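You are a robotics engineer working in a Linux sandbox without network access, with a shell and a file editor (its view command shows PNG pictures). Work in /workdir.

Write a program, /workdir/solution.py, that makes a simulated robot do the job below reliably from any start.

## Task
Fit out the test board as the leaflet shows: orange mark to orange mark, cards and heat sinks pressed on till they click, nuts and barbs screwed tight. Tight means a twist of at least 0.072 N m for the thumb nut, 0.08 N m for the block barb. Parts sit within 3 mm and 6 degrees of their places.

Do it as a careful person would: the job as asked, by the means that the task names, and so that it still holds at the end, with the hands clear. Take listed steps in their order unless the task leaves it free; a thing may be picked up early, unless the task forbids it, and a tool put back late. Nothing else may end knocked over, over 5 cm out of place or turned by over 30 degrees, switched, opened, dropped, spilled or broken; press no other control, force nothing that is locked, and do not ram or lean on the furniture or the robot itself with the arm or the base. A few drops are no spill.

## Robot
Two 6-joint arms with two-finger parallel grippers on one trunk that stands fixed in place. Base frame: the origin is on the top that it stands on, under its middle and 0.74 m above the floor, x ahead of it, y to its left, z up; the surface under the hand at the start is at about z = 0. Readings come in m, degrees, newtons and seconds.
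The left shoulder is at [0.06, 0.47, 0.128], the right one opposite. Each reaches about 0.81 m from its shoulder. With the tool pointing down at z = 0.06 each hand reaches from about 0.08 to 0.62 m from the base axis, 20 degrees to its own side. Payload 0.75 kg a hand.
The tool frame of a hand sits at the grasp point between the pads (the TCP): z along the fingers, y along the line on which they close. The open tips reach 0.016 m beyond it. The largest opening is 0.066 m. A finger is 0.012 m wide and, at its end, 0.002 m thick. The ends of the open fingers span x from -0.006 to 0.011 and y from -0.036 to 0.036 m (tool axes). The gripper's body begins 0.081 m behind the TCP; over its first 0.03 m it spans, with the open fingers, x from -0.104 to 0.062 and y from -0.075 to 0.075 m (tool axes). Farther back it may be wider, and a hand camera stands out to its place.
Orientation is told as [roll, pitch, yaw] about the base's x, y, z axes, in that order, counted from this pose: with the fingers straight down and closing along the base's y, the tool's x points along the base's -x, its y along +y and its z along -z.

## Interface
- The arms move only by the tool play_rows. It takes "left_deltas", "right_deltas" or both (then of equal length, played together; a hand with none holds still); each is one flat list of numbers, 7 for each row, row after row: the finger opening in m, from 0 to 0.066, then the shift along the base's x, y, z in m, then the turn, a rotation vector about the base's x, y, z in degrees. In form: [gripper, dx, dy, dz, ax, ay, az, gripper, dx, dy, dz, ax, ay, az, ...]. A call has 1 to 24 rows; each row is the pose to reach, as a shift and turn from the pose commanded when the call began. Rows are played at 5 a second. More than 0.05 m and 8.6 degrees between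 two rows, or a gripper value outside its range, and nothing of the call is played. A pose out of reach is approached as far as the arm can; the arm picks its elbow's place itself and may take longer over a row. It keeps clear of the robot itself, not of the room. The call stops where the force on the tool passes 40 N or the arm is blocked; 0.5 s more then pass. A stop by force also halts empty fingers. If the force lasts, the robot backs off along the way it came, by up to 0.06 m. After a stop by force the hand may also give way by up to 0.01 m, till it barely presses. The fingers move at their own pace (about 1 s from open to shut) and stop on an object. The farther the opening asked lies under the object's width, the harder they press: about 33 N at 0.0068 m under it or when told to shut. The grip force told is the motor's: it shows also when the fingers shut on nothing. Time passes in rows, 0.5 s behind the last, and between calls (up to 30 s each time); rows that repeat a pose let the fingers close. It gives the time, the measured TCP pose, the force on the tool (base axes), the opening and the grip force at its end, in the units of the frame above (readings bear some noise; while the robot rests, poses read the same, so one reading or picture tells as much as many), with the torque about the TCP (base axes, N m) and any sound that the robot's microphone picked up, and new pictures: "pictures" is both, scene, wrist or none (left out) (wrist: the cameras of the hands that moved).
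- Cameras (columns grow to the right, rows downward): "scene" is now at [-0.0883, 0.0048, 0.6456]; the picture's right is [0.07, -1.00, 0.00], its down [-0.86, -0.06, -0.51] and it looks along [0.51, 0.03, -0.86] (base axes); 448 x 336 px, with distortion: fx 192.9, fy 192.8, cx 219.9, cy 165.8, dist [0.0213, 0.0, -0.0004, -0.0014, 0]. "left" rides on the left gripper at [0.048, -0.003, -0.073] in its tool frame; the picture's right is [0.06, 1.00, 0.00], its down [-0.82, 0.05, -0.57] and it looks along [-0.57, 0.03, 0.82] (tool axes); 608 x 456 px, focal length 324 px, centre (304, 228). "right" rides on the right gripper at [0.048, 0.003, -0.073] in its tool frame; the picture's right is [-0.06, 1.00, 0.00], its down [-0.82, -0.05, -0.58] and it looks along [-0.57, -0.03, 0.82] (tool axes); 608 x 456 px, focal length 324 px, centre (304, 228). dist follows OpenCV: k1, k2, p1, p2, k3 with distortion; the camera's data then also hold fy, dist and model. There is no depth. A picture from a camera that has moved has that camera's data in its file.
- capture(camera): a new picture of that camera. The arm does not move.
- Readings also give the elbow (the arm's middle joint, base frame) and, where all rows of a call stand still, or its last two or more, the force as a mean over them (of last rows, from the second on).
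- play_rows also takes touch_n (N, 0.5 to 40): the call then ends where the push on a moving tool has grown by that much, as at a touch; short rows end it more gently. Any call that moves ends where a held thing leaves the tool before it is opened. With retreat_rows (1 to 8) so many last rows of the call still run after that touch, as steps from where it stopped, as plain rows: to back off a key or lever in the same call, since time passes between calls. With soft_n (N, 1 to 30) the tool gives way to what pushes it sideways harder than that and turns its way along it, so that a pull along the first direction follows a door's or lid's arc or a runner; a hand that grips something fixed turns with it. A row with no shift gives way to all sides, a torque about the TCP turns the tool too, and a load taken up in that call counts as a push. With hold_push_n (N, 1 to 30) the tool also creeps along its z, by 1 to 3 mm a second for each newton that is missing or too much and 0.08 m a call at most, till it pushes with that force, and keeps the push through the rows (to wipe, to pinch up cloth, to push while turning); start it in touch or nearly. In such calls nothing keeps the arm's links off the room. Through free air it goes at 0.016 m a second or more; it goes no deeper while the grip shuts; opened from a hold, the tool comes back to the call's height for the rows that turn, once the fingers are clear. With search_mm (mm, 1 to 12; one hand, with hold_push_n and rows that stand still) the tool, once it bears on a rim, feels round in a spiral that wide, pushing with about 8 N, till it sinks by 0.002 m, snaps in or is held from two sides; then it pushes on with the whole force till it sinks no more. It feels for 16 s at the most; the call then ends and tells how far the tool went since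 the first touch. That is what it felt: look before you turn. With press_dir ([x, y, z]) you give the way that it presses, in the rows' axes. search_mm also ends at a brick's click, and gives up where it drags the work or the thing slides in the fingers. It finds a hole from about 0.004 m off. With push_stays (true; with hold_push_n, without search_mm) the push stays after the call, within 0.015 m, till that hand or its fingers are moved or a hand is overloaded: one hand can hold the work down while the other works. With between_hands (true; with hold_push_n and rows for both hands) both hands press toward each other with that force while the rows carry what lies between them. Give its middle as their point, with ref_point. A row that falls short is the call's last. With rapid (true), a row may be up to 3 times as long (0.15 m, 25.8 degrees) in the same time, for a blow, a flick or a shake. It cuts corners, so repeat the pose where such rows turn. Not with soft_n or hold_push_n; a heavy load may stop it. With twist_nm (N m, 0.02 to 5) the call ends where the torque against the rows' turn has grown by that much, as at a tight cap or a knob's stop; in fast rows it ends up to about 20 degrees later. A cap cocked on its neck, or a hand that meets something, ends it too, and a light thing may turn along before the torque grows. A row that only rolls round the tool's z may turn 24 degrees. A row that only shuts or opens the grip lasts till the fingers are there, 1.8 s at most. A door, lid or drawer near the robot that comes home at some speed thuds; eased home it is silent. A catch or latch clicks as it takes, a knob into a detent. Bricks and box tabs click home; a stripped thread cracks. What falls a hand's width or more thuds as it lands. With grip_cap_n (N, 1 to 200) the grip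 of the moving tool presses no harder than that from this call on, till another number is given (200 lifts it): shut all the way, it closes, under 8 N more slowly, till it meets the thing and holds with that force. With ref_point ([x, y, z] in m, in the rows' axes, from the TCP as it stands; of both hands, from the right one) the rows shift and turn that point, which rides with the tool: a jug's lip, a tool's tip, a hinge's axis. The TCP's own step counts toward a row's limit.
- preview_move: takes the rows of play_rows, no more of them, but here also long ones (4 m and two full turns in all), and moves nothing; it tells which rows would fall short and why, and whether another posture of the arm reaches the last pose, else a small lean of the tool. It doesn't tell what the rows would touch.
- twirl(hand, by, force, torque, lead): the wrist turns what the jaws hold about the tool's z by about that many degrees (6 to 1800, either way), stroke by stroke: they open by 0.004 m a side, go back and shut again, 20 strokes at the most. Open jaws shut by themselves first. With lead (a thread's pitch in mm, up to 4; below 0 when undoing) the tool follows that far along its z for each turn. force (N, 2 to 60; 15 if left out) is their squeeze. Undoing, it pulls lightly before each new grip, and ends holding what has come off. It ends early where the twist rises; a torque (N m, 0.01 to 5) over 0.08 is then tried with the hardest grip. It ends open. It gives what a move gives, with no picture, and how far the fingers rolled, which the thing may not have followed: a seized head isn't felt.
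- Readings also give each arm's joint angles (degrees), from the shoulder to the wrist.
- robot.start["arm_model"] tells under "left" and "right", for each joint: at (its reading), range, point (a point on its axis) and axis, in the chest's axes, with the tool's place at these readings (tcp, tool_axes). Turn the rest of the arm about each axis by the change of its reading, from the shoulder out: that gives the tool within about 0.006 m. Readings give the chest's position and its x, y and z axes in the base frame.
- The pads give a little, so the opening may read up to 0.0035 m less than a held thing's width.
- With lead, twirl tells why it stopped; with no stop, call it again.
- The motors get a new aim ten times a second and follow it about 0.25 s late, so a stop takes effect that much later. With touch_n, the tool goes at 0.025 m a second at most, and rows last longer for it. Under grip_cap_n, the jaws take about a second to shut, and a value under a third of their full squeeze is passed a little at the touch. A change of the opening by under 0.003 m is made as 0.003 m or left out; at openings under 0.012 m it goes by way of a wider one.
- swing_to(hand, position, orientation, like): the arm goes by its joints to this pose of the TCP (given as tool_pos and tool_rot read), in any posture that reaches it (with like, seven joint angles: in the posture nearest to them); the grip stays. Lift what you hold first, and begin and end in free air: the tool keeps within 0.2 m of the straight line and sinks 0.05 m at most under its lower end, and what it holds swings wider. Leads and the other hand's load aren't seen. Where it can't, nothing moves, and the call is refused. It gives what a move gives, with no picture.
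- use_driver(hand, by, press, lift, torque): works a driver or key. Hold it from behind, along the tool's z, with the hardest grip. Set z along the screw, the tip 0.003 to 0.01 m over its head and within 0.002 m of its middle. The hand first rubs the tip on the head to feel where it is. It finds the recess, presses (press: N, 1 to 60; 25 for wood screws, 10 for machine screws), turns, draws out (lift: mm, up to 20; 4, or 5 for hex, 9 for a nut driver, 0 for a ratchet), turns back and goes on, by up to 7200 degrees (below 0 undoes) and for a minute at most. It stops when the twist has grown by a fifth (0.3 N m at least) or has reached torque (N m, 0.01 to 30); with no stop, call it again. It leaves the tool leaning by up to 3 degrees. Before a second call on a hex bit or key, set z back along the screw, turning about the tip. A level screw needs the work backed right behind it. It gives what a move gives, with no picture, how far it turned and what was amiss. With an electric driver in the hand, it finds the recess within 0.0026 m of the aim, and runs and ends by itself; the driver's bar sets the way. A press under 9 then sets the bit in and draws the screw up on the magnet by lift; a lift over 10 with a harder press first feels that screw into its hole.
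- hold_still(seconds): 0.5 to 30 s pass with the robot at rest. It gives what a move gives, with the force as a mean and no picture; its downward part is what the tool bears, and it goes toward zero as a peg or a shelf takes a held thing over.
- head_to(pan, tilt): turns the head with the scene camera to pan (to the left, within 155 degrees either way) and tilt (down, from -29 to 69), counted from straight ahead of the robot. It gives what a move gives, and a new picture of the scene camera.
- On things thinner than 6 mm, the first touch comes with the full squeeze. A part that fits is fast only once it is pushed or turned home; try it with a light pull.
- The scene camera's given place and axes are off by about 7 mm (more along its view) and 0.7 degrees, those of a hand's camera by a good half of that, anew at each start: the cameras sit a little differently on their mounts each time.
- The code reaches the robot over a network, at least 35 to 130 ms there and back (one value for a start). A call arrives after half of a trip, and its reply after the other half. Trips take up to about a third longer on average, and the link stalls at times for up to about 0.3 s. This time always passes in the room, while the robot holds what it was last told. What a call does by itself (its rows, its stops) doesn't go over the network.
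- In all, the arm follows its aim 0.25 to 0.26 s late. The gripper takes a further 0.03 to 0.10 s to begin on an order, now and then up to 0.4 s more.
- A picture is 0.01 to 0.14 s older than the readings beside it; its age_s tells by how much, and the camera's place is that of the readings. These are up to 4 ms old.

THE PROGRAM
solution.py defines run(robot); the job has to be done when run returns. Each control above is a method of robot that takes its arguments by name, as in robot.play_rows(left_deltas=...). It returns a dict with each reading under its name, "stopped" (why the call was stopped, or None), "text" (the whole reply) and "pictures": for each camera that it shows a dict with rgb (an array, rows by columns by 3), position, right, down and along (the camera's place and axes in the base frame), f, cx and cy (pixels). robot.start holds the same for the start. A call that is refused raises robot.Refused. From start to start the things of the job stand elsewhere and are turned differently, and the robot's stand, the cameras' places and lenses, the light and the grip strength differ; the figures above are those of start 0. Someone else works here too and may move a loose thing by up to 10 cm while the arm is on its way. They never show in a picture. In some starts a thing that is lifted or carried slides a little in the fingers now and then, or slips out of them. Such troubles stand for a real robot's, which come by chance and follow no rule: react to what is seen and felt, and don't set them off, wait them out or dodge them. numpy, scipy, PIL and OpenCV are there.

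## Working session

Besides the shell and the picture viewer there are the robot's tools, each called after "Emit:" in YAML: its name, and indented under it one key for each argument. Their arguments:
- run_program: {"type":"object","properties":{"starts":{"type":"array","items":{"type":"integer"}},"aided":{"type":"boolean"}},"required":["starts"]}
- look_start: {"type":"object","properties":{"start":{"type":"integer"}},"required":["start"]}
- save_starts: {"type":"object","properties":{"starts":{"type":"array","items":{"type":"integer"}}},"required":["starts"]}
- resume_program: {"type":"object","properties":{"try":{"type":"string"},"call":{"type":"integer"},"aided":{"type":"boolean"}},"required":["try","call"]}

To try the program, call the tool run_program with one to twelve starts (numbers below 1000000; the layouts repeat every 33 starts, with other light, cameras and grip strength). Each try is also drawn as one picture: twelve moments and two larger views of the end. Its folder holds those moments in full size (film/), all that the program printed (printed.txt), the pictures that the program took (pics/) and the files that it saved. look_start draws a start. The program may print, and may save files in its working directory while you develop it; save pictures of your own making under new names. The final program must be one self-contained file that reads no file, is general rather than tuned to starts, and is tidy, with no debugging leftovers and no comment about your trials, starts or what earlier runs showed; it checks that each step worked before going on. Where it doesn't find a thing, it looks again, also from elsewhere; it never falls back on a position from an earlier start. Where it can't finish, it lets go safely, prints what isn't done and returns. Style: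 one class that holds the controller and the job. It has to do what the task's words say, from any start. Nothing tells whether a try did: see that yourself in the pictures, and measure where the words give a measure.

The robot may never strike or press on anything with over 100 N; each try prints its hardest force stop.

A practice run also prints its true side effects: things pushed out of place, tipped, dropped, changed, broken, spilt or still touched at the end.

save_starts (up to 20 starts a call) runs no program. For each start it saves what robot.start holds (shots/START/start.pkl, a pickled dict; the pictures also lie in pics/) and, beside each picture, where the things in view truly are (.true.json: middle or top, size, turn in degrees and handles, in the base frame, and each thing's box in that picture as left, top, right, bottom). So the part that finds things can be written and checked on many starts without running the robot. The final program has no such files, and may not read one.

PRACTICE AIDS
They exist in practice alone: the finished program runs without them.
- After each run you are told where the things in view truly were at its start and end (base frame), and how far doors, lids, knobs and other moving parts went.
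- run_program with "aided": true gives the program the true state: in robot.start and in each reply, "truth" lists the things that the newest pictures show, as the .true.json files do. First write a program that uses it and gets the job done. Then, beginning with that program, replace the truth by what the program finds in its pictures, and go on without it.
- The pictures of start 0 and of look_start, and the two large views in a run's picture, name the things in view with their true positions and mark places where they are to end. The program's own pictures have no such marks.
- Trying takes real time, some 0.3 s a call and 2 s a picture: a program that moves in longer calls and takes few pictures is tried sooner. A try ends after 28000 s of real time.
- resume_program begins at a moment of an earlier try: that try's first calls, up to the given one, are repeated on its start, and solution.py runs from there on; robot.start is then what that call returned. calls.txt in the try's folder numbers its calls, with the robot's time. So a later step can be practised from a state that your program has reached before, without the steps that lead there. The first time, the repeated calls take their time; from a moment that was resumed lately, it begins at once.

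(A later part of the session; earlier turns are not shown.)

```bash
cd /workdir; cat src/75_plan.py src/70_find.py
```

```text
    # -------------------------------------------------------------------------- choosing grasps

    def reach_costs(self, arm, tools, widths, part, rise):
        """What it costs to have the hand at each of the tool frames around the part; infinite where it can't.

        The hand must also get to stand back from there, and to rise by that much. Frames cost more near the robot itself
        and the ends of the joints' ranges, with the elbow almost stretched, and where something has gone wrong."""
        shape, tools = tools.shape[:-2], tools.reshape(-1, 4, 4)
        widths, q = np.broadcast_to(widths, shape).ravel(), joints_for(arm, tools)
        rows = np.flatnonzero(within_range(arm, q) & (carry(tools, PALM.corners)[..., 2].min(1) > 5))
        ends = np.repeat(q[None], 3, 0)
        if len(rows):
            ends[1:, rows] = joints_for(arm, backed(tools[rows], STAND_OFF)), joints_for(arm, raised(tools[rows], rise))
        rows, costs = rows[within_range(arm, ends[:, rows], 0.3 * DEG).all(0)], np.full(len(q), np.inf)
        for width in np.unique(widths[rows]):
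            own = rows[widths[rows] == width]
            for end, play, cost in ((0, PLAY[0], np.inf), (1, PLAY[0], 0.6), (0, PLAY[1], 0.0)):
                own = own[self.is_free(arm, ends[end, own], 0, min(width + play, 66), part, alone=True)]
                costs[own] = cost
        costs[rows] += 0.3 * np.maximum(5 - off_own_body(arm, q[rows]), 0)
        slack = np.abs(ends[..., None, :] - JOINT_RANGE[arm.name]).min(2) / DEG
        costs += 0.4 * (np.maximum(1 - slack[0] / (15, 15, 15, 20, 15, 40), 0) ** 2).sum(1)
        costs += np.maximum(2.5 - slack.min((0, 2)), 0) + np.maximum(1.85 - q[:, 2] / (29 * DEG), 0) ** 2
        for mishap in self.mishaps:
            costs += 1.5 * (length(carry(tools, HAND_MARKS) - carry(mishap, HAND_MARKS)).mean(1) < 22)
        return costs.reshape(shape)

    def grasp_costs(self, part, poses, rise):
        """The costs of all grasps at each of the part's poses (arms x poses x grasps)."""
        kind = part.kind
        return kind.cost + np.array([self.reach_costs(arm, poses[:, None] @ kind.tool, kind.width, part, rise)
                                     for arm in self.arms])

    def free_seats(self, kind):
        taken = [part.seat for part in self.parts if part.kind is kind]
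        return [seat for seat in range(len(kind.seats)) if seat not in taken]

    def table_places(self, part, rests):
        """Poses in which the part can be put down on the bare table, half of them within reach of both arms."""
        kind, heights = part.kind, self.heights(part)[0]
        count = np.clip(15000 // len(kind.grasps), 80, 400)
        room = cv2.distanceTransform(np.uint8(heights <= heights.min()), cv2.DIST_L2, 3)
        spots = np.c_[self.random.uniform(*TABLE, (20000, 2)), np.zeros(20000)]
        spots = spots[room.take(cell_of(spots)) > kind.radius + 12]
        shared = np.max([length(spots - arm.shoulder[:3, 3]) for arm in self.arms], 0)
        spots = np.vstack([self.random.choice(spots[np.argsort(shared)[:960]], count), spots[length(spots) < 420][:count]])
        rests = rests[self.random.choice(len(rests), len(spots)) * (self.random.random(len(spots)) < 0.4)]
        rests = rests @ spins_of(kind)[self.random.integers(kind.folds or 1, size=len(spots))]
        return on_table(kind, frame(spots) @ about(Z, self.random.uniform(0, 2 * np.pi, len(spots))) @ rests)

    def meeting_places(self, count):
        """Poses in the air between the arms at which one can hand a part to the other."""
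        spots = carry(self.base, self.random.uniform((190, -70, 170), (400, 70, 330), (count, 3)))
        return frame(spots, Rotation.from_quat(self.random.normal(size=(count, 4))).as_matrix())

    def hands_agree(self, kind, first, width):
        """Which of a kind's grasps leave room for another hand that holds the part with the first."""
        bodies = hand_bodies(first, width + PLAY[1])
        points = np.array([hand_points(width + PLAY[1])[0] for width in kind.width])
        places = carry(kind.tool, points)
        return ~touching(places, 6 + 6 * (points[..., 2] < -40), bodies).any(1)

    def plan(self, part, thorough, aside=False):
        """What it costs to get the part fitted from each grasp of each arm, and from each stop on the way.

        thorough: with stops at all. aside: the part is to be put down on the table in any case."""
        kind = part.kind
        seats = (kind.seats[self.free_seats(kind), None] @ spins_of(kind)[:kind.folds or 1]).reshape(-1, 4, 4)
        final = np.where(kind.fits, self.grasp_costs(part, seats, kind.entry + 25).min(1), np.inf)
        plan = Record(held=final, table=np.zeros((0, 4, 4)), air=np.zeros((0, 4, 4)))
        if not (thorough or aside):
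            return plan
        plan.table = self.table_places(part, kind.rests)
        at_rest = self.grasp_costs(part, plan.table, LIFT)
        if kind.radius > 50:
            plan.air = self.meeting_places(900)
            in_air = self.grasp_costs(part, plan.air, 0)
            clash = np.where([self.hands_agree(kind, *grasp) for grasp in zip(kind.tool, kind.width)], 0, np.inf)
        for _ in range(3):
            plan.from_table = STOP_COST + (at_rest + plan.held[:, None]).min((0, 2))
            held = (at_rest + plan.from_table[:, None]).min(1)
            if len(plan.air):
                plan.from_air = STOP_COST + in_air + plan.held[:, None]
                onward = np.array([(plan.from_air[::-1] + row).min(2) for row in clash]).transpose(1, 2, 0)
                held = np.minimum(held, (in_air + onward).min(1))
            plan.held = np.minimum(final, held)
        if aside:
            plan.from_table, plan.air = np.minimum(plan.from_table, 20), plan.air[:0]
            plan.held = (at_rest + plan.from_table[:, None]).min(1)
        return plan

    def choose_grasp(self, part, plan):
        """The best of the listed grasps of a resting part: its cost, the arm and the grasp."""
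        costs = self.grasp_costs(part, part.pose[None], LIFT)[:, 0] + plan.held
        costs += self.random.uniform(0, 0.02, costs.shape)
        side, number = np.unravel_index(np.argmin(costs), costs.shape)
        return costs[side, number], self.arms[side], part.kind.grasps[number]

    def table_stops(self, arm, part, grip, width, plan):
        """The cost and the pose at which the hand best lets go of the part at one of the plan's places on the table.

        Where the hand would get too low, it sets the part down tilted or drops it a little."""
        righting = unit(np.cross((plan.table @ invert(grip))[:, :3, 2], -Z))
        best = np.inf, None
        for degrees, height, cost in ((0, 0, 0), (7, 0, 1.5), (0, 3, 2), (12, 2, 4), (20, 3, 9)):
            if cost + plan.from_table.min() < best[0]:
                poses = nudged(plan.table, np.c_[0 * righting, degrees * DEG * righting])
                poses = raised(on_table(part.kind, poses), height)
                costs = cost + np.minimum(plan.from_table, 20) + self.reach_costs(arm, poses @ invert(grip), width, part, LIFT)
                best = min(best, (costs.min(), poses[np.argmin(costs)]), key=lambda stop: stop[0])
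        return best

    def air_stops(self, arm, part, grip, width, plan):
        """What it costs to pass the part on, at each of the plan's places in the air and to each grasp."""
        if not len(plan.air):
            return np.full((1, 1), np.inf)
        costs = self.reach_costs(arm, plan.air @ invert(grip), width, part, 0)[:, None] + plan.from_air[int(arm is self.arms[0])]
        return np.where(self.hands_agree(part.kind, invert(grip), width), costs, np.inf)

    def improvise(self, part, plan):
        """Grasps for a part that the listed ones don't get at, each with its cost and its arm."""
        kind, found = part.kind, []
        numbers, tools, starts, skews = stray_grasps(kind, self.random, 60000)
        steep = np.flatnonzero(((part.pose @ starts)[:, 2, 2] < -0.3) & (skews < 45 * DEG))
        for arm in self.arms:
            rows = steep[within_range(arm, joints_for(arm, part.pose @ starts[steep]))][:3000]
            for rim in (-2.5, 2):
                ends = between_fingers(kind, tools[rows], rim)
                rows = rows[(np.abs(ends * [[-1], [1]] - kind.width[numbers[rows]] / 2) < 0.8).all(0)]
            low, high = between_fingers(kind, starts[rows], 2)
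            centred, spans = starts[rows] @ frame(np.outer(low + high, Y) / 2), 2 * np.ceil((high - low) / 2)
            costs = 4 + skews[rows] / (4 * DEG) + length(carry(invert(tools[rows]), kind.bulk[None])[:, 0, ::2] - (3, 10)) / 15
            costs += 2 * self.reach_costs(arm, part.pose @ centred, spans, part, LIFT) + np.where(spans > 61, np.inf, 0)
            for k in np.argsort(costs)[:min(np.isfinite(costs).sum(), 5)]:
                grasp = Record(tool=tools[rows[k]], start=centred[k], width=kind.width[numbers[rows[k]]], span=spans[k], fits=False)
                if not touching(carry(grasp.start, hand_points(grasp.span + 2)[0]), 0, [(kind.model, UPRIGHT)]).any():
                    hold = arm, part, invert(grasp.tool), grasp.width, plan
                    found.append((costs[k] + min(self.table_stops(*hold)[0], self.air_stops(*hold).min(), 25), arm, grasp))
        return found

    def best_grasp(self, part, aside):
        """The cost, the arm and the grasp by which a resting part is best taken, and the plan for what follows."""
        for thorough in (False, True):
            plan = self.plan(part, thorough, aside)
            best = self.choose_grasp(part, plan)
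            if best[0] < STOP_COST or aside:
                break
        for bar in (6, 12, 20, 30):
            if len(plan.table) and best[0] > plan.from_table.min() + bar:
                best = min([best, *self.improvise(part, plan)], key=lambda option: option[0])
        return *best, plan

    # -------------------------------------------------------------------------- finding the parts

    def find_leaflet(self, views):
        def score(poses, fine):
            return likeness(LEAFLET, poses, views, fine)[0]

        seeds = grid(np.arange(300, 345, 5), np.arange(-80, 105, 5), np.radians([-4, -2, 0, 2, 4]))
        poses = frame(seeds * (1, 1, 0)) @ about(Z, seeds[:, 2])
        poses, values = climb(score, poses[np.argsort(-score(poses, 0))[:8]], (3, 3, 0, 0, 0, DEG), self.random)
        if values[0] > 0.2:
            self.leaflet = poses[0]

    def ground(self, ignored=None):
        """The height map of what a part can lie on."""
        heights = np.zeros(MAP_SHAPE, np.int16)
        for model, T in self.furniture() + self.resting(ignored):
            heap(heights, model, T)
        return heights

    def candidates(self, kind, views, poses, count, known=(), sharp=False):
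        """The best fits to the pictures that grow out of the poses and the known ones, best first."""
        def score(poses, fine):
            edges, tints = likeness(kind.model, poses, views, fine or sharp)
            return edges + 0.5 * tints + 0.25 * at_home(kind, poses)

        poses = poses[poses[:, 2, 3] < 70]
        poses = np.vstack([distinct(kind, poses, score(poses, 0), count), np.reshape(known, (-1, 4, 4))])
        if not len(poses):
            return []
        sway = min(8 / kind.radius, 0.25)
        poses = climb(score, poses, (2.5, 2.5, 1.5, sway / 2, sway / 2, sway), self.random, 4)[0]
        poses = np.vstack([poses[:count], poses[0] @ kind.twins])
        poses, values = climb(score, poses, (1.5, 1.5, 1.5, sway / 2, sway / 2, sway / 2), self.random, 5)
        poses = right_way_up(kind, poses)
        return [Record(kind=kind, pose=pose, score=value, seat=None, failures=0) for pose, value in zip(poses, values)]

    def noted(self, kind, ignored=None):
        return sum(part.kind is kind and part is not ignored for part in self.parts)

    def missing(self, kind):
        return max(len(kind.seats) - self.noted(kind), 0)

    def loose_parts(self):
        return [part for part in self.parts if part.seat is None]

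    def unexplained(self, views, bare_board=True, ignored=None):
        """Copies of the views with all that is known masked. bare_board: nothing loose is expected on the board."""
        fixtures, others = self.furniture()[:2], self.furniture()[2:]
        bodies = self.resting(ignored) + [(PCB, UPRIGHT)] * bare_board
        return [masked(masked(view, others, rim=8), bodies, fixtures) for view in views]

    def is_new(self, part, blanks):
        """Whether a candidate is neither a known part nor one of the blanks, which have proved to be none."""
        taken = [T[:3, 3] for _, T in self.resting()] + [place for kind, place in blanks if kind is part.kind]
        return not (touching(carry(part.pose, part.kind.outline), -1.5, self.resting()).any()
                    or (length(np.reshape(taken, (-1, 3)) - part.pose[:3, 3]) < 11).any())

    def identify(self, views, region, bare_board):
        """Adds the missing parts that the pictures show in the region. Gives the candidates that need a closer look."""
        ground, views, doubtful = self.ground(), self.unexplained(views, bare_board), []
        for kind in filter(self.missing, LARGE_KINDS):
            poses = dropped(kind, poses_on_edges(kind, views, region), ground, True)
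            for part in self.candidates(kind, views, poses, 8 + len(kind.homes), kind.homes):
                if part.score > 0.4 and self.missing(kind) and self.is_new(part, self.blanks):
                    if part.score < 0.68:
                        doubtful.append(part)
                        break
                    self.parts.append(part)
                    views = [masked(view, [(kind.model, part.pose)]) for view in views]
        if doubtful or not any(map(self.missing, SMALL_KINDS)):
            return doubtful
        views, found = [masked(view, [(RACK, UPRIGHT)] * bare_board) for view in views], []
        for place, strength in list(zip(*knots_in(views, region)))[:10 + 2 * sum(map(self.missing, SMALL_KINDS))]:
            near = [view for view in views if unhidden(view, np.r_[place, 10][None], ())[0]]
            rivals = [part for kind in SMALL_KINDS for part in self.candidates(
                kind, near, dropped(kind, poses_around(kind, place, 0.75 * kind.radius), ground), 3)[:1]]
            if len(rivals) > 1:
                second, best = sorted(rivals, key=lambda part: part.score)[-2:]
                sure = best.score > max(0.68, second.score + 0.06) and strength > 0.68
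                found.append((best.score + strength + 0.3 * bool(self.missing(best.kind)), sure, best))
        for _, sure, part in sorted(found, key=lambda entry: -entry[0]):
            if self.is_new(part, self.blanks):
                (self.parts if sure and self.missing(part.kind) else doubtful).append(part)
        return doubtful[:2 * sum(map(self.missing, SMALL_KINDS))]

    def look_closely(self, part, arms, near=None):
        """Two pictures of a part from near by and from different sides, by the first of the arms that gets them."""
        spot, views, heights = part.pose[:3, 3], [], self.heights(part)[0]
        for arm in arms:
            q = self.camera_at(arm, spot, 0.6, np.array([125, 175]) + part.kind.radius, 900, 150)
            q = q[within_range(arm, q, 2 * DEG) & self.is_free(arm, q, 3, 66, alone=True)]
            rays = (true_tool(arm, q) @ mount_frame(arm))[:, :3, 3] - spot
            line = spot + rays * np.linspace(0.08, 0.9, 30)[:, None, None]
            costs = (np.abs(q - (arm.q if near is None else near)).max(1) + 2 * (1 - unit(rays)[:, 2]) + length(rays) / 100
                     + 0.5 * np.minimum((line[..., 2] < height_at(heights, line)).sum(0), 6))
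            for _ in range(min(len(q), 5)):
                best = np.argmin(costs)
                views += filter(None, [self.visit(arm, q[best])])
                if len(views) > 1:
                    return views
                costs += 8 * np.maximum(0.6 - length(unit(rays) - unit(rays[best])), 0)
        return views

    def nearest_arms(self, place):
        return sorted(self.free_arms(), key=lambda arm: length(arm.shoulder[:2, 3] - place[:2]))

    def sights_of(self, part, views):
        """The part in each picture, with all that may hide it."""
        bodies = [(model, T) for model, T in self.resting(part)
                  if length(T[:3, 3] - part.pose[:3, 3]) < 60 + part.kind.radius + length(model.corners).max()]
        return [(part.kind.model, view, view.blockers + bodies + self.furniture()[:2]) for view in views]

    def best_fit(self, part, kind, views, rest):
        """The exact pose at which a part of that kind, near the part's noted place, best suits close pictures."""
        place, ground = part.pose[:2, 3], self.ground(part)
        sights, fits = [(kind.model, *sight[1:]) for sight in self.sights_of(part, views)], []
        flat, loose = doubt_of((2, 2, 0.5), (0.15, 0.15, 8)), doubt_of(2, 200 / kind.radius)

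        def attempt(start, doubt, reaches=(6, 3, 2, 2)):
            seen, _, share = fit_edges(sights, start, doubt, reaches=reaches)
            edges, tints = likeness(kind.model, seen[None], rest, 1)
            pose, home = dropped(kind, seen[None], ground)[0], at_home(kind, seen[None])[0]
            adrift = abs(np.clip(pose[2, 3] - seen[2, 3], -6, 20)) * (not home)
            value = share + 0.5 * edges[0] + 0.25 * (tints[0] + home) + 0.04 * (doubt is flat) - 0.03 * max(adrift - 2, 0)
            if kind is SPRING:
                value += 0.4 * likeness(COILS, seen[None], rest, 1)[0][0] - 0.02
            fits.append(Record(kind=kind, seen=seen, pose=pose if doubt is flat and adrift < 2 else seen, share=share,
                               doubt=doubt, value=value))

        def both_ways(pose):
            free, straight = levelled(kind, pose)
            attempt(dropped(kind, straight[None], ground)[0], flat)
            under = height_at(ground, carry(free, grid(*np.linspace(-1.1, 1.1, 25) * kind.half[:, None])))
            if np.ptp(under) > 2 and not at_home(kind, free[None])[0]:
                attempt(free, loose)

        def best():
            return max(fits, key=lambda fit: fit.value, default=Record(kind=kind, seen=part.pose, value=0, share=0))

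        poses = poses_on_edges(kind, rest, place + [[-24], [24]], 6000) if kind.folds else poses_around(kind, place, 18)
        homes = kind.homes[length(kind.homes[:, :2, 3] - place) < 15]
        poses = dropped(kind, poses, ground, kind.folds > 0)
        found = self.candidates(kind, rest, poses, 8, [part.pose, *homes], not kind.folds)
        for option in found:
            if option.score > found[0].score - 0.15:
                both_ways(option.pose)
        if not kind.folds:
            edges, tints = likeness(kind.model, poses, rest, 2)
            for pose in distinct(kind, poses, edges + 0.25 * tints, 8, 8):
                both_ways(pose)
        for steps in ((2.5, 5, 9), (1.5, 2.7, 4)) * bool(fits):
            doubt, start = best().doubt, best().seen
            start = dropped(kind, start[None], ground)[0] if doubt is flat else start
            for way in start[:3, np.argsort(np.abs(start[2, :3]))[:2]].T:
                for step in (*steps, *np.negative(steps)):
                    attempt(frame(step * way) @ start, doubt, (3, 2, 2))
        return best()

    def locate(self, part, views):
        """Notes a part's exact pose, and for a small one its kind, from close pictures. Tells whether it is there."""
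        rest = self.unexplained(views, False, part)
        fits = [self.best_fit(part, kind, views, rest) for kind in rivals_of(part.kind)]
        best = max(fits, key=lambda fit: fit.value + 0.1 * (self.noted(fit.kind, part) < len(fit.kind.seats)))
        part.fits = fits  # dev
        trusted = not part.failures and any(part is known for known in self.parts)
        bar = 0.7 + 0.15 * at_home(best.kind, best.seen[None])[0] - max(0.13 * (best.kind is BARB), 0.07 * trusted)
        if best.share < 0.17 or best.value < bar:
            return False
        part.pose, part.seen = right_way_up(best.kind, np.array([best.pose, best.seen]))
        part.kind, part.share = best.kind, best.share
        return True

    def examine(self, part, arms, near=None):
        """Takes new pictures of a part and locates it in them. Tells whether it is still there."""
        return self.locate(part, self.look_closely(part, arms, near))

    def take_stock(self, views, region, bare_board):
        """Looks over the region, and closer where in doubt, till no part is missing or no candidate is left."""
        for attempt in range(6):
            self.furnish(75 if self.missing(LARGE_KINDS[0]) else 32)
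            if attempt == 0:
                self.survey(views, region, 2)
            if self.leaflet is None:
                self.find_leaflet(views)
            doubtful = self.identify(views, region, bare_board)
            self.furnish(75 if self.missing(LARGE_KINDS[0]) else 32)
            for part in doubtful:
                place, rivals = part.pose[:3, 3], rivals_of(part.kind)
                if any(map(self.missing, rivals)) and self.is_new(part, self.blanks):
                    real = self.examine(part, self.nearest_arms(place)) and self.is_new(part, [])
                    self.note('doubtful', part, real)
                    self.parts += [part] * real
                    self.blanks += [(kind, place) for kind in rivals if not real]
            if not (doubtful and any(map(self.missing, KINDS))):
                break
        self.furnish()

    def search(self, kind):
        """Looks for a missing part: around the place where one has just been missed, then all over the table.

        Where too many of one kind are noted, one of them has been mistaken, so they are looked for anew as well."""
        self.parts = [part for part in self.parts if part.seat is not None or self.noted(part.kind) <= len(part.kind.seats)]
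        places, self.missed_at = [self.missed_at] * (self.missed_at is not None), None
        stages = [(np.clip(place[:2] + [[-135], [135]], *TABLE), False) for place in places] + [(TABLE, True), (TABLE, False)]
        for stages_left, (region, bare_board) in enumerate(stages, 1 - len(stages)):
            self.blanks *= bool(stages_left)
            for arm in self.arms:
                self.park(arm)
            self.take_stock([], region, bare_board)
            if not self.missing(kind):
                return
```

```bash
cd /workdir; cat src/35_fit.py src/40_search.py; cat dev/tools.py dev/x_base.py
```

```text
# ------------------------------------------------------------------------------------ fitting models to pictures

def tone_of(view):
    """The picture, slightly smoothed. Also notes its grain."""
    if not hasattr(view, 'tone'):
        view.tone = cv2.GaussianBlur(view.rgb, (0, 0), 0.7)
        steps = np.diff(view.tone[:160:2, ::4].astype(float), axis=0)
        view.grain = float(np.mean(np.sort(length(steps), None)[:steps.size // 5])) / 2 + 0.1
    return view.tone


def edge_strength(view, slope, brightness):
    """From 0 to 1: how sure a slope of the tone is an edge, in shade as in light."""
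    slope = np.maximum(slope - 0.7 * view.grain, 0)
    return slope / (slope + 1.5 * view.grain + 0.015 * (brightness + 25))


def unhidden(view, points, blockers):
    pixels, depth = project(view, points)
    clear = (depth > 20) & ((pixels > 3) & (pixels < np.array(view.rgb.shape[1::-1]) - 4)).all(1)
    for model, T in blockers:
        back = invert(T)
        clear[clear] = ~hidden_by(model, (back @ view.pose)[:3, 3], carry(back, points[clear]))
    return clear


def edges_in_view(model, T, view, blockers=()):
    """The model's visible edge points: places, pixels, normals in the picture, and lengths in pixels."""
    edges = model.edges
    sight = unit((invert(T) @ view.pose)[:3, 3] - edges[:, :3])
    left, right = (sight * edges[:, 6:9]).sum(1), (sight * edges[:, 9:12]).sum(1)
    edges = edges[np.where(edges[:, 12] > 0, left * right < 0, np.maximum(left, right) > 0.12)]
    edges = edges[unhidden(view, carry(T, edges[:, :3]), [(model, T), *blockers])]
    points = carry(T, edges[:, :3])
    pixels = project(view, points)[0]
    along = project(view, points + (edges[:, 3:6] * edges[:, 13:]) @ T[:3, :3].T)[0] - pixels
    return points, pixels, unit(along)[:, ::-1] * (1, -1), length(along)


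def edge_profiles(view, pixels, normals, reach):
    """The edges that cross each point's normal within reach: offsets and strengths from 0 to 1."""
    offsets = np.arange(-reach - 2, reach + 3, dtype=float)
    spots = (pixels[:, None, None] + offsets[:, None, None] * normals[:, None, None]
             + np.array([-1.0, 0, 1])[:, None] * (normals[:, ::-1] * (1, -1))[:, None, None]).astype(np.float32)
    tone = cv2.remap(tone_of(view), spots.reshape(len(pixels), -1, 2), None, cv2.INTER_LINEAR,
                     borderMode=cv2.BORDER_REPLICATE).reshape(len(pixels), -1, 3, 3).astype(np.float32)
    across = length((tone[:, 2:] - tone[:, :-2]).mean(2)) / 2
    sideways = length(tone[:, 1:-1, 2] - tone[:, 1:-1, 0])[:, 1:-1] / 2
    before, here, after = across[:, :-2], across[:, 1:-1], across[:, 2:]
    peak = (here > before) & (here >= after)
    fine = np.where(peak, (after - before) / np.maximum(4 * here - 2 * before - 2 * after, 1e-9), 0)
    return offsets[2:-2] + fine, peak * edge_strength(view, here - 0.8 * sideways, tone[:, 2:-2, 1, 1])


def fit_edges(sights, T, doubt, prior=None, reaches=(6, 3, 2, 2)):
    """Lays a model's edges on those in the pictures.

    sights: (model, view, blockers) for each picture; doubt: the covariance of the prior frame.
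    Gives the frame, its covariance and the share of the edges that the pictures bear out."""
    prior, stiffness = T if prior is None else prior, np.linalg.inv(doubt)
    normal, share = stiffness, 0.0
    for reach in reaches:
        rows = []
        for model, view, blockers in sights:
            points, pixels, normals, sizes = edges_in_view(model, T, view, blockers)
            if len(points):
                slopes = np.einsum('na,nai->ni', normals, pixel_slopes(view, points, T[:3, 3]))
                rows.append((slopes, sizes, *edge_profiles(view, pixels, normals, reach)))
        if not rows:
            return T, doubt, 0.0
        slopes, sizes, offsets, strengths = (np.concatenate(column) for column in zip(*rows))
        step, pull, each = np.zeros(6), gap(prior, T), np.arange(len(slopes))
        for width in np.geomspace(0.55 * reach, 0.6, 5):
            misses = offsets - (slopes @ step)[:, None]
            votes = strengths * np.exp(-0.5 * (misses / width) ** 2)
            best = votes.argmax(1)
            weight = votes[each, best] * strengths[each, best] * sizes / 8 / 0.4 ** 2
            normal = stiffness + slopes.T @ (weight[:, None] * slopes)
            step = np.linalg.solve(normal, stiffness @ pull + slopes.T @ (weight * offsets[each, best]))
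        T, share = nudged(T, step), sizes @ votes[each, best] / sizes.sum()
    return T, np.linalg.inv(normal), share


def doubt_of(shift, degrees):
    """A covariance from the spreads along and about the three axes."""
    return np.diag(np.r_[np.broadcast_to(shift, 3), np.broadcast_to(degrees, 3) * DEG] ** 2)


def doubt_along(ray, depth, sideways, degrees):
    """A covariance with one spread along a ray and another across it."""
    doubt = doubt_of(sideways, degrees)
    doubt[:3, :3] += (depth ** 2 - sideways ** 2) * np.outer(unit(ray), unit(ray))
    return doubt


# ------------------------------------------------------------------------------------ searching pictures for models

EXPLAINED, COVERED = 254, 255
CELL, LEVELS = 3, np.arange(3, 70, 8)


def colour_names(rgb):
    """Each pixel's place in COLOURS, with the light's cast taken out."""
    logs = np.log(cv2.GaussianBlur(rgb, (0, 0), 0.8) + np.float32(6))
    red, blue, bright = logs[..., 0] - logs[..., 1], logs[..., 2] - logs[..., 1], logs.max(-1)
    pale = (np.abs(red) < 0.12) & (np.abs(blue + 0.03) < 0.18) & (bright > 4.4)
    if pale.mean() > 0.05:
        red, blue = red - np.median(red[pale]), blue - np.median(blue[pale])
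    glints = cv2.GaussianBlur(np.abs(bright - cv2.GaussianBlur(bright, (0, 0), 2)), (0, 0), 2) > 0.018
    rules = {'blue': (blue > 0.13) & (red < -0.18), 'green': (red < -0.14) & (blue < 0.08),
             'red': (red > 0.4) & (blue > -0.25), 'orange': (red > 0.34) & (blue < -0.25),
             'gold': (blue < -0.26) & (glints | (blue + red < -0.62)), 'dark': bright < 4.3,
             'grey': (np.abs(red) < 0.14) & (np.abs(blue + 0.04) < 0.24)}
    return np.select(list(rules.values()), [COLOURS.index(name) for name in rules]).astype(np.uint8)


def outline_mask(view, bodies, rim=3):
    """The pixels that the bodies cover, and a rim around them."""
    mask = np.zeros(view.rgb.shape[:2], np.uint8)
    for model, T in bodies:
        for piece in model.pieces:
            corners = carry(T, piece.corners)
            depth = project(view, corners)[1]
            front = depth > 12
            share = ((depth[front, None] - 12) / (depth[front, None] - depth[~front]))[..., None]
            cut = (1 - share) * corners[front, None] + share * corners[~front]
            if front.any():
                pixels = project(view, np.vstack([corners[front], cut.reshape(-1, 3)]))[0]
                cv2.fillConvexPoly(mask, cv2.convexHull(pixels.round().astype(np.int32)), 1)
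    return cv2.dilate(mask, np.ones((2 * rim + 1, 2 * rim + 1), np.uint8)) > 0


def prepare(view):
    """Adds the maps that a search reads: the edges' doubled directions at two scales, and the colours."""
    if hasattr(view, 'fields'):
        return
    tone = tone_of(view).astype(np.float32)
    across, down = cv2.Sobel(tone, -1, 1, 0, scale=1 / 8), cv2.Sobel(tone, -1, 0, 1, scale=1 / 8)
    add = lambda image: cv2.transform(image, np.ones((1, 3)))
    doubled = np.dstack([add(across * across - down * down), add(2 * across * down)])
    size = cv2.magnitude(doubled[..., 0], doubled[..., 1]) + 1e-6
    covered = outline_mask(view, view.blockers)
    covered[[0, -1]] = covered[:, [0, -1]] = True
    strength = edge_strength(view, np.sqrt(size), tone[..., 1]) ** 2 * ~covered
    edges = np.dstack([doubled * (strength / size)[..., None], strength])
    view.fields = []
    for blur in (float(np.clip(550 / view.pose[2, 3], 2, 4)), 1.0):
        spread = cv2.GaussianBlur(edges, (0, 0), blur)
        view.fields.append((127 * spread[..., :2] / (spread[..., 2:] + 0.16 / blur)).astype(np.int8).reshape(-1, 2))
    edgy = np.uint8(length(spread[..., :2]) > 0.15)
    edges = view.fields[1].reshape(*edgy.shape, 2) * edgy[..., None] / np.float32(127)
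    spread = cv2.GaussianBlur(np.dstack([edges, length(edges)]), (0, 0), 5)
    view.edgy = cv2.dilate(255 * edgy, np.ones((7, 7), np.uint8))
    view.knotty = np.uint8(np.clip(850 * (spread[..., 2] - length(spread[..., :2])), 0, 255))
    view.colours = np.where(covered, COVERED, colour_names(view.rgb)).astype(np.uint8)


def strokes_in(view):
    """For each pixel and for eight directions: the strongest edge close by, from 0 to 255."""
    if not hasattr(view, 'strokes'):
        tone = tone_of(view).astype(np.float32)
        across, down = cv2.Sobel(tone, -1, 1, 0, scale=1 / 8), cv2.Sobel(tone, -1, 0, 1, scale=1 / 8)
        slopes = [length(across * float(np.cos(k * np.pi / 8)) + down * float(np.sin(k * np.pi / 8))) for k in range(8)]
        view.strokes = np.dstack([cv2.dilate(np.uint8(255 * edge_strength(view, slopes[k] - 2 * slopes[k - 4], tone[..., 1]) ** 2),
                                             np.ones((3, 3), np.uint8)) for k in range(8)]).reshape(-1, 8)
    return view.strokes


def masked(view, bodies, lined=(), rim=3):
    """A copy of the view in which a search passes over the bodies, and over the edges of the lined ones."""
    prepare(view)
    lines = np.zeros(view.rgb.shape[:2], np.uint8)
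    for model, T in lined:
        columns, rows = edges_in_view(model, T, view)[1].round().astype(int).T
        lines[rows, columns] = 1
    covered = outline_mask(view, bodies, rim) | (cv2.dilate(lines, np.ones((7, 7), np.uint8)) > 0)
    return Record(**{**vars(view), 'colours': np.maximum(view.colours, covered * np.uint8(EXPLAINED))})


def pixel_index(view, flat):
    """Where the rays (x / z and y / z in the camera's frame) fall in the flattened picture."""
    rows, columns = view.rgb.shape[:2]
    u, v = flat[0] * view.f + np.float32(view.centre[0] + 0.5), flat[1] * view.f + np.float32(view.centre[1] + 0.5)
    return np.clip(v, 0, rows - 1).astype(np.int32) * columns + np.clip(u, 0, columns - 1).astype(np.int32)


def aspect_of(sight):
    polar, azimuth = np.arccos(0.9999 * sight[..., 2]), np.arctan2(sight[..., 1], sight[..., 0])
    return (polar * 8 / np.pi).astype(int) * 16 + (azimuth * 7.999 / np.pi + 8).astype(int)


def aspects_of(model):
    """For 8 x 16 directions of sight: some of the model's visible edge points and of its coloured spots."""
    if not hasattr(model, 'aspects'):
        random, edges, skin = np.random.default_rng(0), model.edges, model.skin[model.skin[:, 6] > 0]
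        edges, skin, lines, spots = random.permutation(edges)[:1200], random.permutation(skin)[:300], [], []
        for polar, azimuth in (grid(range(8), range(-8, 8)) + 0.5) * np.pi / 8:
            sight = np.array([np.sin(polar) * np.cos(azimuth), np.sin(polar) * np.sin(azimuth), np.cos(polar)])
            left, right = edges[:, 6:9] @ sight, edges[:, 9:12] @ sight
            seen = edges[np.where(edges[:, 12] > 0, left * right < 0, np.maximum(left, right) > 0.12)][:300]
            seen = seen[~hidden_by(model, 2000 * sight, seen[:, :3])] if len(seen) else edges
            share = np.cumsum(seen[:, 13] * length(np.cross(seen[:, 3:6], sight)))
            lines.append(seen[np.searchsorted(share, (np.arange(56) + 0.5) / 56 * share[-1]), :6])
            seen = skin[skin[:, 3:6] @ sight > 0.25]
            seen = seen[~hidden_by(model, 2000 * sight, seen[:, :3])] if len(seen) else skin
            spots.append(np.resize(seen[:, [0, 1, 2, 6]], (24, 4)))
        model.aspects = np.float32(lines).transpose(0, 2, 1).copy(), np.float32(spots).transpose(0, 2, 1).copy()
    return model.aspects


def likeness(model, poses, views, fine):
    """How well the pictures bear out the model at each pose, by its edges and by its colours (each up to 1).

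    fine: 0 goes by the edges' main direction around each point, 1 by that right at it, 2 by any edge close to it."""
    lines, spots = aspects_of(model)
    sums, poses, size = np.zeros((4, len(poses))), np.float32(poses), length(model.corners).max()
    for view in views:
        back = np.float32(invert(view.pose))
        place = carry(back, poses[:, :3, 3])
        ahead = np.flatnonzero((np.abs(place[:, :2]) < place[:, 2:] * (0.94, 0.7) + size).all(1)
                               & (length(place) < 480 + size))
        if not len(ahead):
            continue
        prepare(view)
        axes, place = back[:3, :3] @ poses[ahead, :3, :3], place[ahead, :, None]
        aspect = aspect_of(unit(-(place * axes).sum(1)))
        weight = np.minimum(200 / length(place[..., 0]), 1.3) ** 2
        x, y, z = (axes @ lines[aspect, :3] + place).transpose(1, 0, 2)
        dx, dy, dz = (axes @ lines[aspect, 3:]).transpose(1, 0, 2)
        x, y = x / np.maximum(z, 1), y / np.maximum(z, 1)
        dx, dy, index = dx - x * dz, dy - y * dz, pixel_index(view, (x, y))
        behind = view.colours.take(index)
        shown = behind < EXPLAINED
        doubled = np.array([dy * dy - dx * dx, -2 * dx * dy]) * (shown / (dx * dx + dy * dy + np.float32(1e-6)))
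        if fine < 2:
            match = (np.moveaxis(view.fields[fine].take(index, 0), -1, 0) * doubled).sum(0) / 127
        else:
            match = strokes_in(view)[index, np.rint(np.arctan2(*doubled[::-1]) * 4 / np.pi).astype(int)] * shown / 255
        one_sided = ((match - (match.sum(1) / (shown.sum(1) + 1e-6))[:, None]) * doubled).mean(2)
        x, y, z = (axes @ spots[aspect, :3] + place).transpose(1, 0, 2)
        names = view.colours.take(pixel_index(view, (x / np.maximum(z, 1), y / np.maximum(z, 1))))
        sums[:, ahead] += weight * [match.mean(1) - 0.7 * np.hypot(*one_sided),
                                    shown.mean(1) + 0.15 * (behind == EXPLAINED).mean(1),
                                    (names == spots[aspect, 3]).mean(1), (names < EXPLAINED).mean(1)]
    return sums[0] / (sums[1] + 0.3), sums[2] / (sums[3] + 0.3)


def distinct(kind, poses, values, count, crowd=3):
    """The best of the poses that differ from each other, no more than a crowd in one place."""
    chosen = []
    while len(chosen) < count and len(values) and values.max() > 0:
        best = poses[np.argmax(values)]
        chosen.append(best)
        away, axes = length(poses[:, :3, 3] - best[:3, 3]), np.einsum('nij,ij->nj', poses[:, :3, :3], best[:3, :3])
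        heading = (1, axes[:, 0], np.abs(axes[:, 0]))[kind.folds]
        crowded = sum(length(pose[:3, 3] - best[:3, 3]) < 14 for pose in chosen) >= crowd
        alike = (away < (7 if crowd < count else 3)) & (axes[:, 2] > 0.85) & (heading > 0.85)
        values = np.where(alike | (away < 14) & crowded, 0, values)
    return np.reshape(chosen, (-1, 4, 4))


def climb(score, poses, spread, random, rounds=6):
    """Improves each of the poses by random steps of falling size. Gives the poses and their scores, best first."""
    for k in range(rounds):
        steps = random.normal(size=(len(poses), 60, 6)) * spread * 0.72 ** k * random.uniform(0.2, 1, (len(poses), 60, 1))
< truncated lines 268-343 >
...est = best[np.argsort(-share[best])[:4 * most // len(turns)]]
            found.append((frame(cells[best]) @ T, share[best]))
    poses, shares = (np.concatenate(column) for column in zip(*found))
    return poses[np.argsort(-shares)[:most]]
import sys,time,pickle,os,glob; sys.path.insert(0,'/workdir/dev')
from job import *
np.set_printoptions(precision=2,suppress=True,linewidth=190)
MODELS=dict(F1=FINGERS[1],F0=FINGERS[-1],PALM=PALM,FORE=FORE,UPPER=UPPER,**{k.name:k.model for k in KINDS}); KIND={k.name:k for k in KINDS}
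def load(run,tag=None,ns=None,state='state.pkl'):
    d=glob.glob(f'/workdir/runs/{run}')[0]; st=pickle.load(open(d+'/'+state,'rb')); arms={a['name']:Record(**a) for a in st['arms']}; V=[]
    for f in sorted(glob.glob(d+'/w/*.pkl'),key=lambda f:int(os.path.basename(f)[:-4])):
        if ns is not None and int(os.path.basename(f)[:-4]) not in ns: continue
        m=pickle.load(open(f,'rb'))
        if tag is not None and m['tag'] not in ([tag] if isinstance(tag,str) else tag): continue
        v=Record(**m); v.rgb=cv2.imread(f[:-3]+'png')[:,:,::-1].copy(); v.centre=np.array([303.5,227.5]); v.arm=arms[m['arm']]; v.run=run
        v.blockers=[(MODELS[n],T) for n,T in v.blockers]; v.cover=[(MODELS[n],T) for n,T in v.cover]
        V.append(v)
    st=Record(**st); st.arms=list(arms.values()); st.dir=d
    st.shift=np.r_[np.round((st.base[:2,3]-(-303,-25))/50)*50+(-303,-25),0]
    return V,st
def truth(st):
    return [(k[0],np.array(k[1:])+st.shift,t.get('yaw',t.get('turn')),t) for k,t in st.things.items()]
def dummy(st):
    j=Job.__new__(Job); j.random=np.random.default_rng(0); j.arms=st.arms; j.base=st.base; j.parts=[]; j.leaflet=st.leaflet; j.maps={}
    for a in j.arms: a.load=None
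    j.furnish(); return j
def vis(model,T,v,others=()):
    E=model.edges; eye=(invert(T)@v.pose)[:3,3]; d=unit(eye-E[:,:3]); a,b=(d*E[:,6:9]).sum(1),(d*E[:,9:12]).sum(1)
    k=np.nonzero(np.where(E[:,12]>0,a*b<0,np.maximum(a,b)>0.1))[0]
    return k[~hidden_by(model,eye,E[k,:3])]
def crop(v,items,centre,half,size=380,gamma=0.8,upright=True):
    """virtual camera aimed at centre, showing +-half mm, z up; items=[(model,T)]"""
    c=np.array(centre,float); d=c-v.pose[:3,3]; P=facing(d,-Z if abs(unit(d)[2])<0.97 else -X,v.pose[:3,3]); f=size/2/half*length(d)
    w=Record(pose=P,f=f,centre=np.array([size/2,size/2])); K=lambda u:np.array([[u.f,0,u.centre[0]],[0,u.f,u.centre[1]],[0,0,1]])
    im=cv2.warpPerspective(v.rgb,K(v)@v.pose[:3,:3].T@P[:3,:3]@np.linalg.inv(K(w)),(size,size),flags=cv2.INTER_CUBIC|cv2.WARP_INVERSE_MAP)
    im=(255*(im/255.)**gamma).astype(np.uint8)
    for m,T,*col in items:
        k=vis(m,T,v)
        for p in project(w,carry(T,m.edges[k,:3]))[0]:
            if np.abs(p).max()<1e4: cv2.circle(im,(int(p[0]*4),int(p[1]*4)),4,col[0] if col else (255,0,255),-1,cv2.LINE_AA,2)
    cv2.putText(im,str(getattr(v,'n','')),(2,12),0,0.4,(255,255,0),1); return im
def ortho(v,T,xr,yr,z,res=0.15,gamma=0.8,tick=10):
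    """plane z of frame T; image x = T.x to the right, image y = T.y up"""
    w=Record(pose=invert(T)@v.pose,f=v.f,centre=v.centre); sh=(int((xr[1]-xr[0])/res),int((yr[1]-yr[0])/res))
    im=from_above(w,v.rgb,(xr[0],yr[0]),sh,res,z); im=np.ascontiguousarray((255*(im/255.)**gamma).astype(np.uint8).transpose(1,0,2)[::-1])
    return ticks(im,xr,yr,res,tick)
def ticks(im,xr,yr,res,tick):
    for x in np.arange(np.ceil(xr[0]/tick)*tick,xr[1],tick):
        for y in np.arange(np.ceil(yr[0]/tick)*tick,yr[1],tick):
            p=(int((x-xr[0])/res),int(im.shape[0]-1-(y-yr[0])/res)); cv2.drawMarker(im,p,(255,0,255) if x==0 or y==0 else (0,255,255),cv2.MARKER_CROSS,5,1)
            if y-tick<yr[0]: cv2.putText(im,'%d'%x,(p[0]-8,im.shape[0]-3),0,0.33,(255,0,0),1)
            if x-tick<xr[0]: cv2.putText(im,'%d'%y,(0,p[1]+3),0,0.33,(255,0,0),1)
    return im
def sheet(ims,cols,out='a'):
    H=max(i.shape[0] for i in ims);W=max(i.shape[1] for i in ims); ims=[np.pad(i,((0,H-i.shape[0]),(0,W-i.shape[1]),(0,0))) for i in ims]
    while len(ims)%cols: ims.append(np.zeros_like(ims[0]))
    cv2.imwrite(f'/workdir/v/{out}.png',np.vstack([np.hstack(ims[k:k+cols]) for k in range(0,len(ims),cols)])[:,:,::-1])
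def flow(ims,width,out='a'):
    rows=[[]]
    for i in ims:
        if rows[-1] and sum(j.shape[1] for j in rows[-1])+i.shape[1]>width: rows.append([])
        rows[-1].append(i)
    R=[]
    for r in rows:
        H=max(i.shape[0] for i in r); a=np.hstack([np.pad(i,((0,H-i.shape[0]),(0,0),(0,0))) for i in r]); R.append(np.pad(a,((0,0),(0,max(0,width-a.shape[1])),(0,0))))
    cv2.imwrite(f'/workdir/v/{out}.png',np.vstack(R)[:,:,::-1])
def thing(st,name,near=None):
    c=[(carry(st.base,np.array([k[1:]]))[0],t) for k,t in st.things.items() if k[0]==name]
    return min(c,key=lambda c:length(c[0]-near)) if near is not None else c[0]
def aim(V):
    """point where the views' aim rays meet"""
    A=np.zeros((3,3));b=np.zeros(3)
    for v in V: r=v.pose[:3,:3]@unit((0,110-228,324)); M=np.eye(3)-np.outer(r,r); A+=M; b+=M@v.pose[:3,3]
    return np.linalg.solve(A,b)
def share(model,T,V,blockers=(),w=0.6):
    a=b=0
    for v in V:
        P,px,n,s=edges_in_view(model,T,v,blockers(v) if callable(blockers) else blockers)
        if len(P):
            o,st=edge_profiles(v,px,n,3); a+=s@(st*np.exp(-0.5*(o/w)**2)).max(1); b+=s.sum()
    return a/max(b,1)
def fingermask(v):
    return []
def dims(make,P,sets,free=None,rounds=3,span=1.2,doubt=None,step=1.5,blockers=()):
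    """sets=[[T,views]]; coordinate search on the edge share"""
    P=dict(P)
    for r in range(rounds):
        m=build(make(Record(**P)),step)
        if doubt is not None:
            for s in sets: s[0]=fit_edges([(m,v,blockers(v) if callable(blockers) else blockers) for v in s[1]],s[0],doubt,reaches=(6,3,2) if r==0 else (2,2))[0]
        for k in (free or P):
            xs=P[k]+np.linspace(-1,1,7)*span*0.55**r
            sc=[np.mean([share(m,s[0],s[1],blockers,0.9 if r==0 else 0.6) for s in sets]) for m in (build(make(Record(**{**P,k:x})),step) for x in xs)]
            i=int(np.argmax(sc)); x=xs[i]
            if 0<i<6: x+=(xs[1]-xs[0])*(sc[i+1]-sc[i-1])/(4*sc[i]-2*sc[i+1]-2*sc[i-1]+1e-12)
            P[k]=round(float(x),2)
    m=build(make(Record(**P)),step); print(P,'share',[round(share(m,s[0],s[1],blockers),2) for s in sets]); return P,m
def revive(run,at=None):
    """A job as it was at a checkpoint (the last one up to call at)."""
    d=glob.glob(f'/workdir/runs/{run}')[0]; f=d+'/state.pkl'
    if at is not None: f=d+'/w/at%d.pk'%max(n for n in (int(f.split('at')[-1][:-3]) for f in glob.glob(d+'/w/at*.pk')) if n<=at)
    st=pickle.load(open(f,'rb')); j=Job.__new__(Job); j.random=np.random.default_rng(0); j.maps={}
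    j.parts=[Record(**{**p,'kind':KIND[p['kind']]}) for p in st['parts']]
    j.arms=[Record(**{**a,'load':None if a['load'] is None else j.parts[a['load']]}) for a in st['arms']]
    j.base,j.leaflet=st['base'],st['leaflet']; j.blanks=[(KIND[k],p) for k,p in st['blanks']]; j.furnish(); j.things=st['things']; j.note=lambda *a:None; j.mishaps=[]; return j
def why(j,part,pose=None,rise=LIFT):
    pose=part.pose if pose is None else pose; kind=part.kind; tools=pose@kind.tool
    for arm in j.arms:
        q=joints_for(arm,tools); above=carry(tools,PALM.corners)[...,2].min(1)>5
        r=above&within_range(arm,q,2*DEG); b=r&within_range(arm,joints_for(arm,backed(tools,STAND_OFF)),1.5*DEG); u=b&within_range(arm,joints_for(arm,raised(tools,rise)),1.5*DEG)
        o=u&(off_own_body(arm,q)>-3); f=np.isfinite(j.reach_costs(arm,tools,kind.width,part,rise))
        print('   ',arm.name,'above',above.sum(),'range',r.sum(),'backed',b.sum(),'raised',u.sum(),'own',o.sum(),'free',f.sum(),np.flatnonzero(f)[:20])
def gname(kind,g):
    n=[i for i,h in enumerate(kind.grasps) if h is g]
    return n[0] if n else 'IMPROVISED skew %.0f span %.0f'%(length(gap(g.start,g.tool)[3:])/DEG,g.span)
import sys,time,pickle,os,traceback,re; sys.path.insert(0,'/workdir/dev')
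from job import *
np.set_printoptions(precision=2,suppress=True,linewidth=190)
KIND={k.name:k for k in KINDS}
def plain(bodies):
    names={id(m):n for n,m in dict(F1=FINGERS[1],F0=FINGERS[-1],PALM=PALM,FORE=FORE,UPPER=UPPER).items()}; names.update({id(k.model):k.name for k in KINDS})
    return [(names[id(m)],T) for m,T in bodies]
def fmt(x):
    if isinstance(x,np.ndarray) and x.shape==(6,): return '[%.1f %.1f %.1f | %.1f %.1f %.1f]'%(*x[:3],*x[3:]/DEG)
    if isinstance(x,np.ndarray): return str(x.round(1))
    return '%.2f'%x if isinstance(x,(float,np.floating)) else str(x)
def gname(kind,g):
    n=[i for i,h in enumerate(kind.grasps) if h is g]
    return n[0] if n else 'IMPROVISED skew %.0f span %.0f'%(length(gap(g.start,g.tool)[3:])/DEG,g.span)
class Logged(Job):
    limit=3000; patience=600; t=0; t_add=0
    def __init__(s,robot):
        sys.stdout=open('out.txt','w',buffering=1); os.makedirs('w',exist_ok=True)
        s.n=0; s.tag=''; s.things={}; s.moves=[]; s.views=[]; s.t0=time.time(); s.reply=robot.start; super().__init__(robot); s.heed(robot.start)
        s.start_no=int(re.search(r'start(\d+)',os.getcwd()).group(1))
    def heed(s,r):
        s.truth=r.get('truth') or []
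        for t in s.truth:
            c=np.array(t['centre'])*1000
            for k in list(s.things):
                if k[0]==t['name'] and length(c-k[1:])<5: del s.things[k]
            s.things[(t['name'],*c)]=t
    def shift(s): return np.r_[np.round((s.base[:2,3]-(-303,-25))/50)*50+(-303,-25),0]
    def true_near(s,part,place=None):
        place=part.pose[:3,3] if place is None else place
        c=[(np.array(t['centre'])*1000+s.shift(),t) for t in s.truth if t['name']==part.kind.name]
        if not c: return ''
        p,t=min(c,key=lambda c:length(c[0]-place)); return 'true %s yaw %s tilt %s'%(p.round(),t.get('yaw'),t.get('tilt'))
    def note(s,what,part,*a):
        print('%4d'%s.n,what,*[fmt(x) for x in a], ('%s at %s up %s %s'%(part.kind.name,part.pose[:3,3].round(1),part.pose[2,:3].round(2),s.true_near(part))) if what in('examined','verified','doubtful','not found') else '', ' '.join('%.2f'%f.value for f in getattr(part,'fits',[])) if what in('examined','doubtful','not found') else '')
    def call(s,control,**a):
        if s.limit and (s.t>s.limit or s.t-s.t_add>s.patience): raise TimeoutError('guard')
        try: r=super().call(control,**a)
        except Setback as e: print('    ',s.n,'REFUSED',e); raise
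        s.n+=1; s.heed(r); s.reply=r; s.t=r.get('t') or s.t
        extra=[l for l in r['text'].split('\n') if l and not l.startswith(('t:','left_','right_','chest','head pan','left joints','right joints','truth','stops so far'))]
        if control not in('capture','head_to') and extra: print('    ',s.n,control,'|'.join(extra)[:420],'| stopped:' if r.get('stopped') else '',r.get('stopped') or '')
        return r
    def play(s,arm,rows,opening=None,touches=False,**o):
        q0,l0=arm.q,arm.aim; ok=super().play(arm,rows,opening,touches,**o); s.moves.append((s.n,arm.name,q0,l0,np.array(rows),arm.q,arm.aim,np.r_[arm.force,arm.torque],ok,{**o,'touches':touches})); return ok
    def shoot(s,cam):
        v=super().shoot(cam); v.n=s.n; cv2.imwrite('w/%03d.png'%s.n,v.rgb[:,:,::-1]); return v
    def place_view(s,v):
        v=super().place_view(v); a=v.arm
        if not hasattr(v,'tag'): v.tag,v.truth=s.tag,s.truth
        pickle.dump(dict(n=v.n,tag=v.tag,arm=a.name,q=v.q,pose=v.pose,tool=v.tool,width=v.width,f=v.f,fix=v.fix,truth=v.truth,blockers=plain(v.blockers),cover=plain(v.cover),
            mount=mount_frame(a),load=a.load and (a.load.kind.name,a.grasp,a.grip),parts=[(p.kind.name,p.pose,p.seat) for p in s.parts]),open('w/%03d.pkl'%v.n,'wb'))
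        return v
    def save(s,name='state.pkl'):
        ix=lambda p:None if p is None else [i for i,q in enumerate(s.parts) if q is p][0]
        pickle.dump(dict(n=s.n,arms=[{**vars(a),'load':ix(a.load)} for a in s.arms],base=s.base,moves=s.moves if name=='state.pkl' else [],things=s.things,leaflet=s.leaflet,blanks=[(k.name,p) for k,p in s.blanks],
            parts=[{**{k:v for k,v in vars(p).items() if k not in('views','fits')},'kind':p.kind.name} for p in s.parts]),open(name,'wb'))
        print('saved',name,s.n,'calls',round(time.time()-s.t0),'s real',round(time.process_time(),1),'s cpu, t',s.now())
    def now(s): return s.reply.get('t') or s.reply.get('time') or (re.search(r't: ([\d.]+)',s.reply.get('text','')) or [0,None])[1]
    def mark(s): s.save('w/at%d.pk'%s.n)
    def restore(s,name):
        st=pickle.load(open(name,'rb')); s.parts=[Record(**{**p,'kind':KIND[p['kind']]}) for p in st['parts']]
        s.arms=[Record(**{**a,'load':None if a['load'] is None else s.parts[a['load']]}) for a in st['arms']]
        s.base,s.leaflet,s.n=st['base'],st['leaflet'],st['n']; s.blanks=[(KIND[k],p) for k,p in st['blanks']]; s.furnish(); s.read(s.robot.start)
    def quick(s):
        import glob
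        for d in sorted(glob.glob('/workdir/runs/*_start%d'%s.start_no))[::-1]:
            f=sorted(glob.glob(d+'/w/at*.pk'),key=lambda f:int(f.split('at')[-1][:-3]))
            if f and int(d.split('/')[-1][:3])>=22 and int(f[0].split('at')[-1][:-3])>60:
                s.restore(f[0]); s.n=0; print('quick from',f[0])
                for a in s.arms: a.aim,a.adrift=a.q,True; s.follow(a,s.arc_way(a.q,s.parking(a,0)),50); a.stray=np.zeros(6)
                for p in s.parts:
                    if p.kind is SPRING and p.pose[2,2]<0: p.pose=p.pose@UPSIDE_DOWN
                return True
        return False
    def fit(s,arm,seat,pose): s.mark(); return super().fit(arm,seat,pose)
    def add(s,kind): s.t_add=s.t; print('=====',kind.name,'t',s.t); s.mark(); return super().add(kind)
    def hand_over(s,arm,*a): print('     hand over from',arm.name); return super().hand_over(arm,*a)
    def search(s,kind): print('     search',kind.name,s.missed_at); return super().search(kind)
    def take(s,arm,part,grasp):
        T=part.pose@grasp.start; print('     take',part.kind.name,arm.name,gname(part.kind,grasp),'lean %.0f'%np.degrees(np.arccos(np.clip(-T[2,2],-1,1))),'w',grasp.width,'fits',grasp.fits); return super().take(arm,part,grasp)
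    def job(s,todo=None,fresh=True):
        try:
            if fresh=='quick' and s.quick(): pass
            elif fresh: s.start_up(); print('missing',[(k.name,s.missing(k)) for k in KINDS if s.missing(k)],'t',s.reply.get('t'))
            for kind in ([KINDS[k] for k in todo] if todo else [k for k in KINDS for _ in s.free_seats(k)]):
                try: s.add(kind)
                except Setback as e:
                    print('GAVE UP',e); s.stand_down()
                    if kind.name in('water block','mounting spring'): break
            s.stand_down(); print('LEFT',[(k.name,len(s.free_seats(k))) for k in KINDS if s.free_seats(k)])
        except Exception: print(traceback.format_exc())
        finally: s.save()
```

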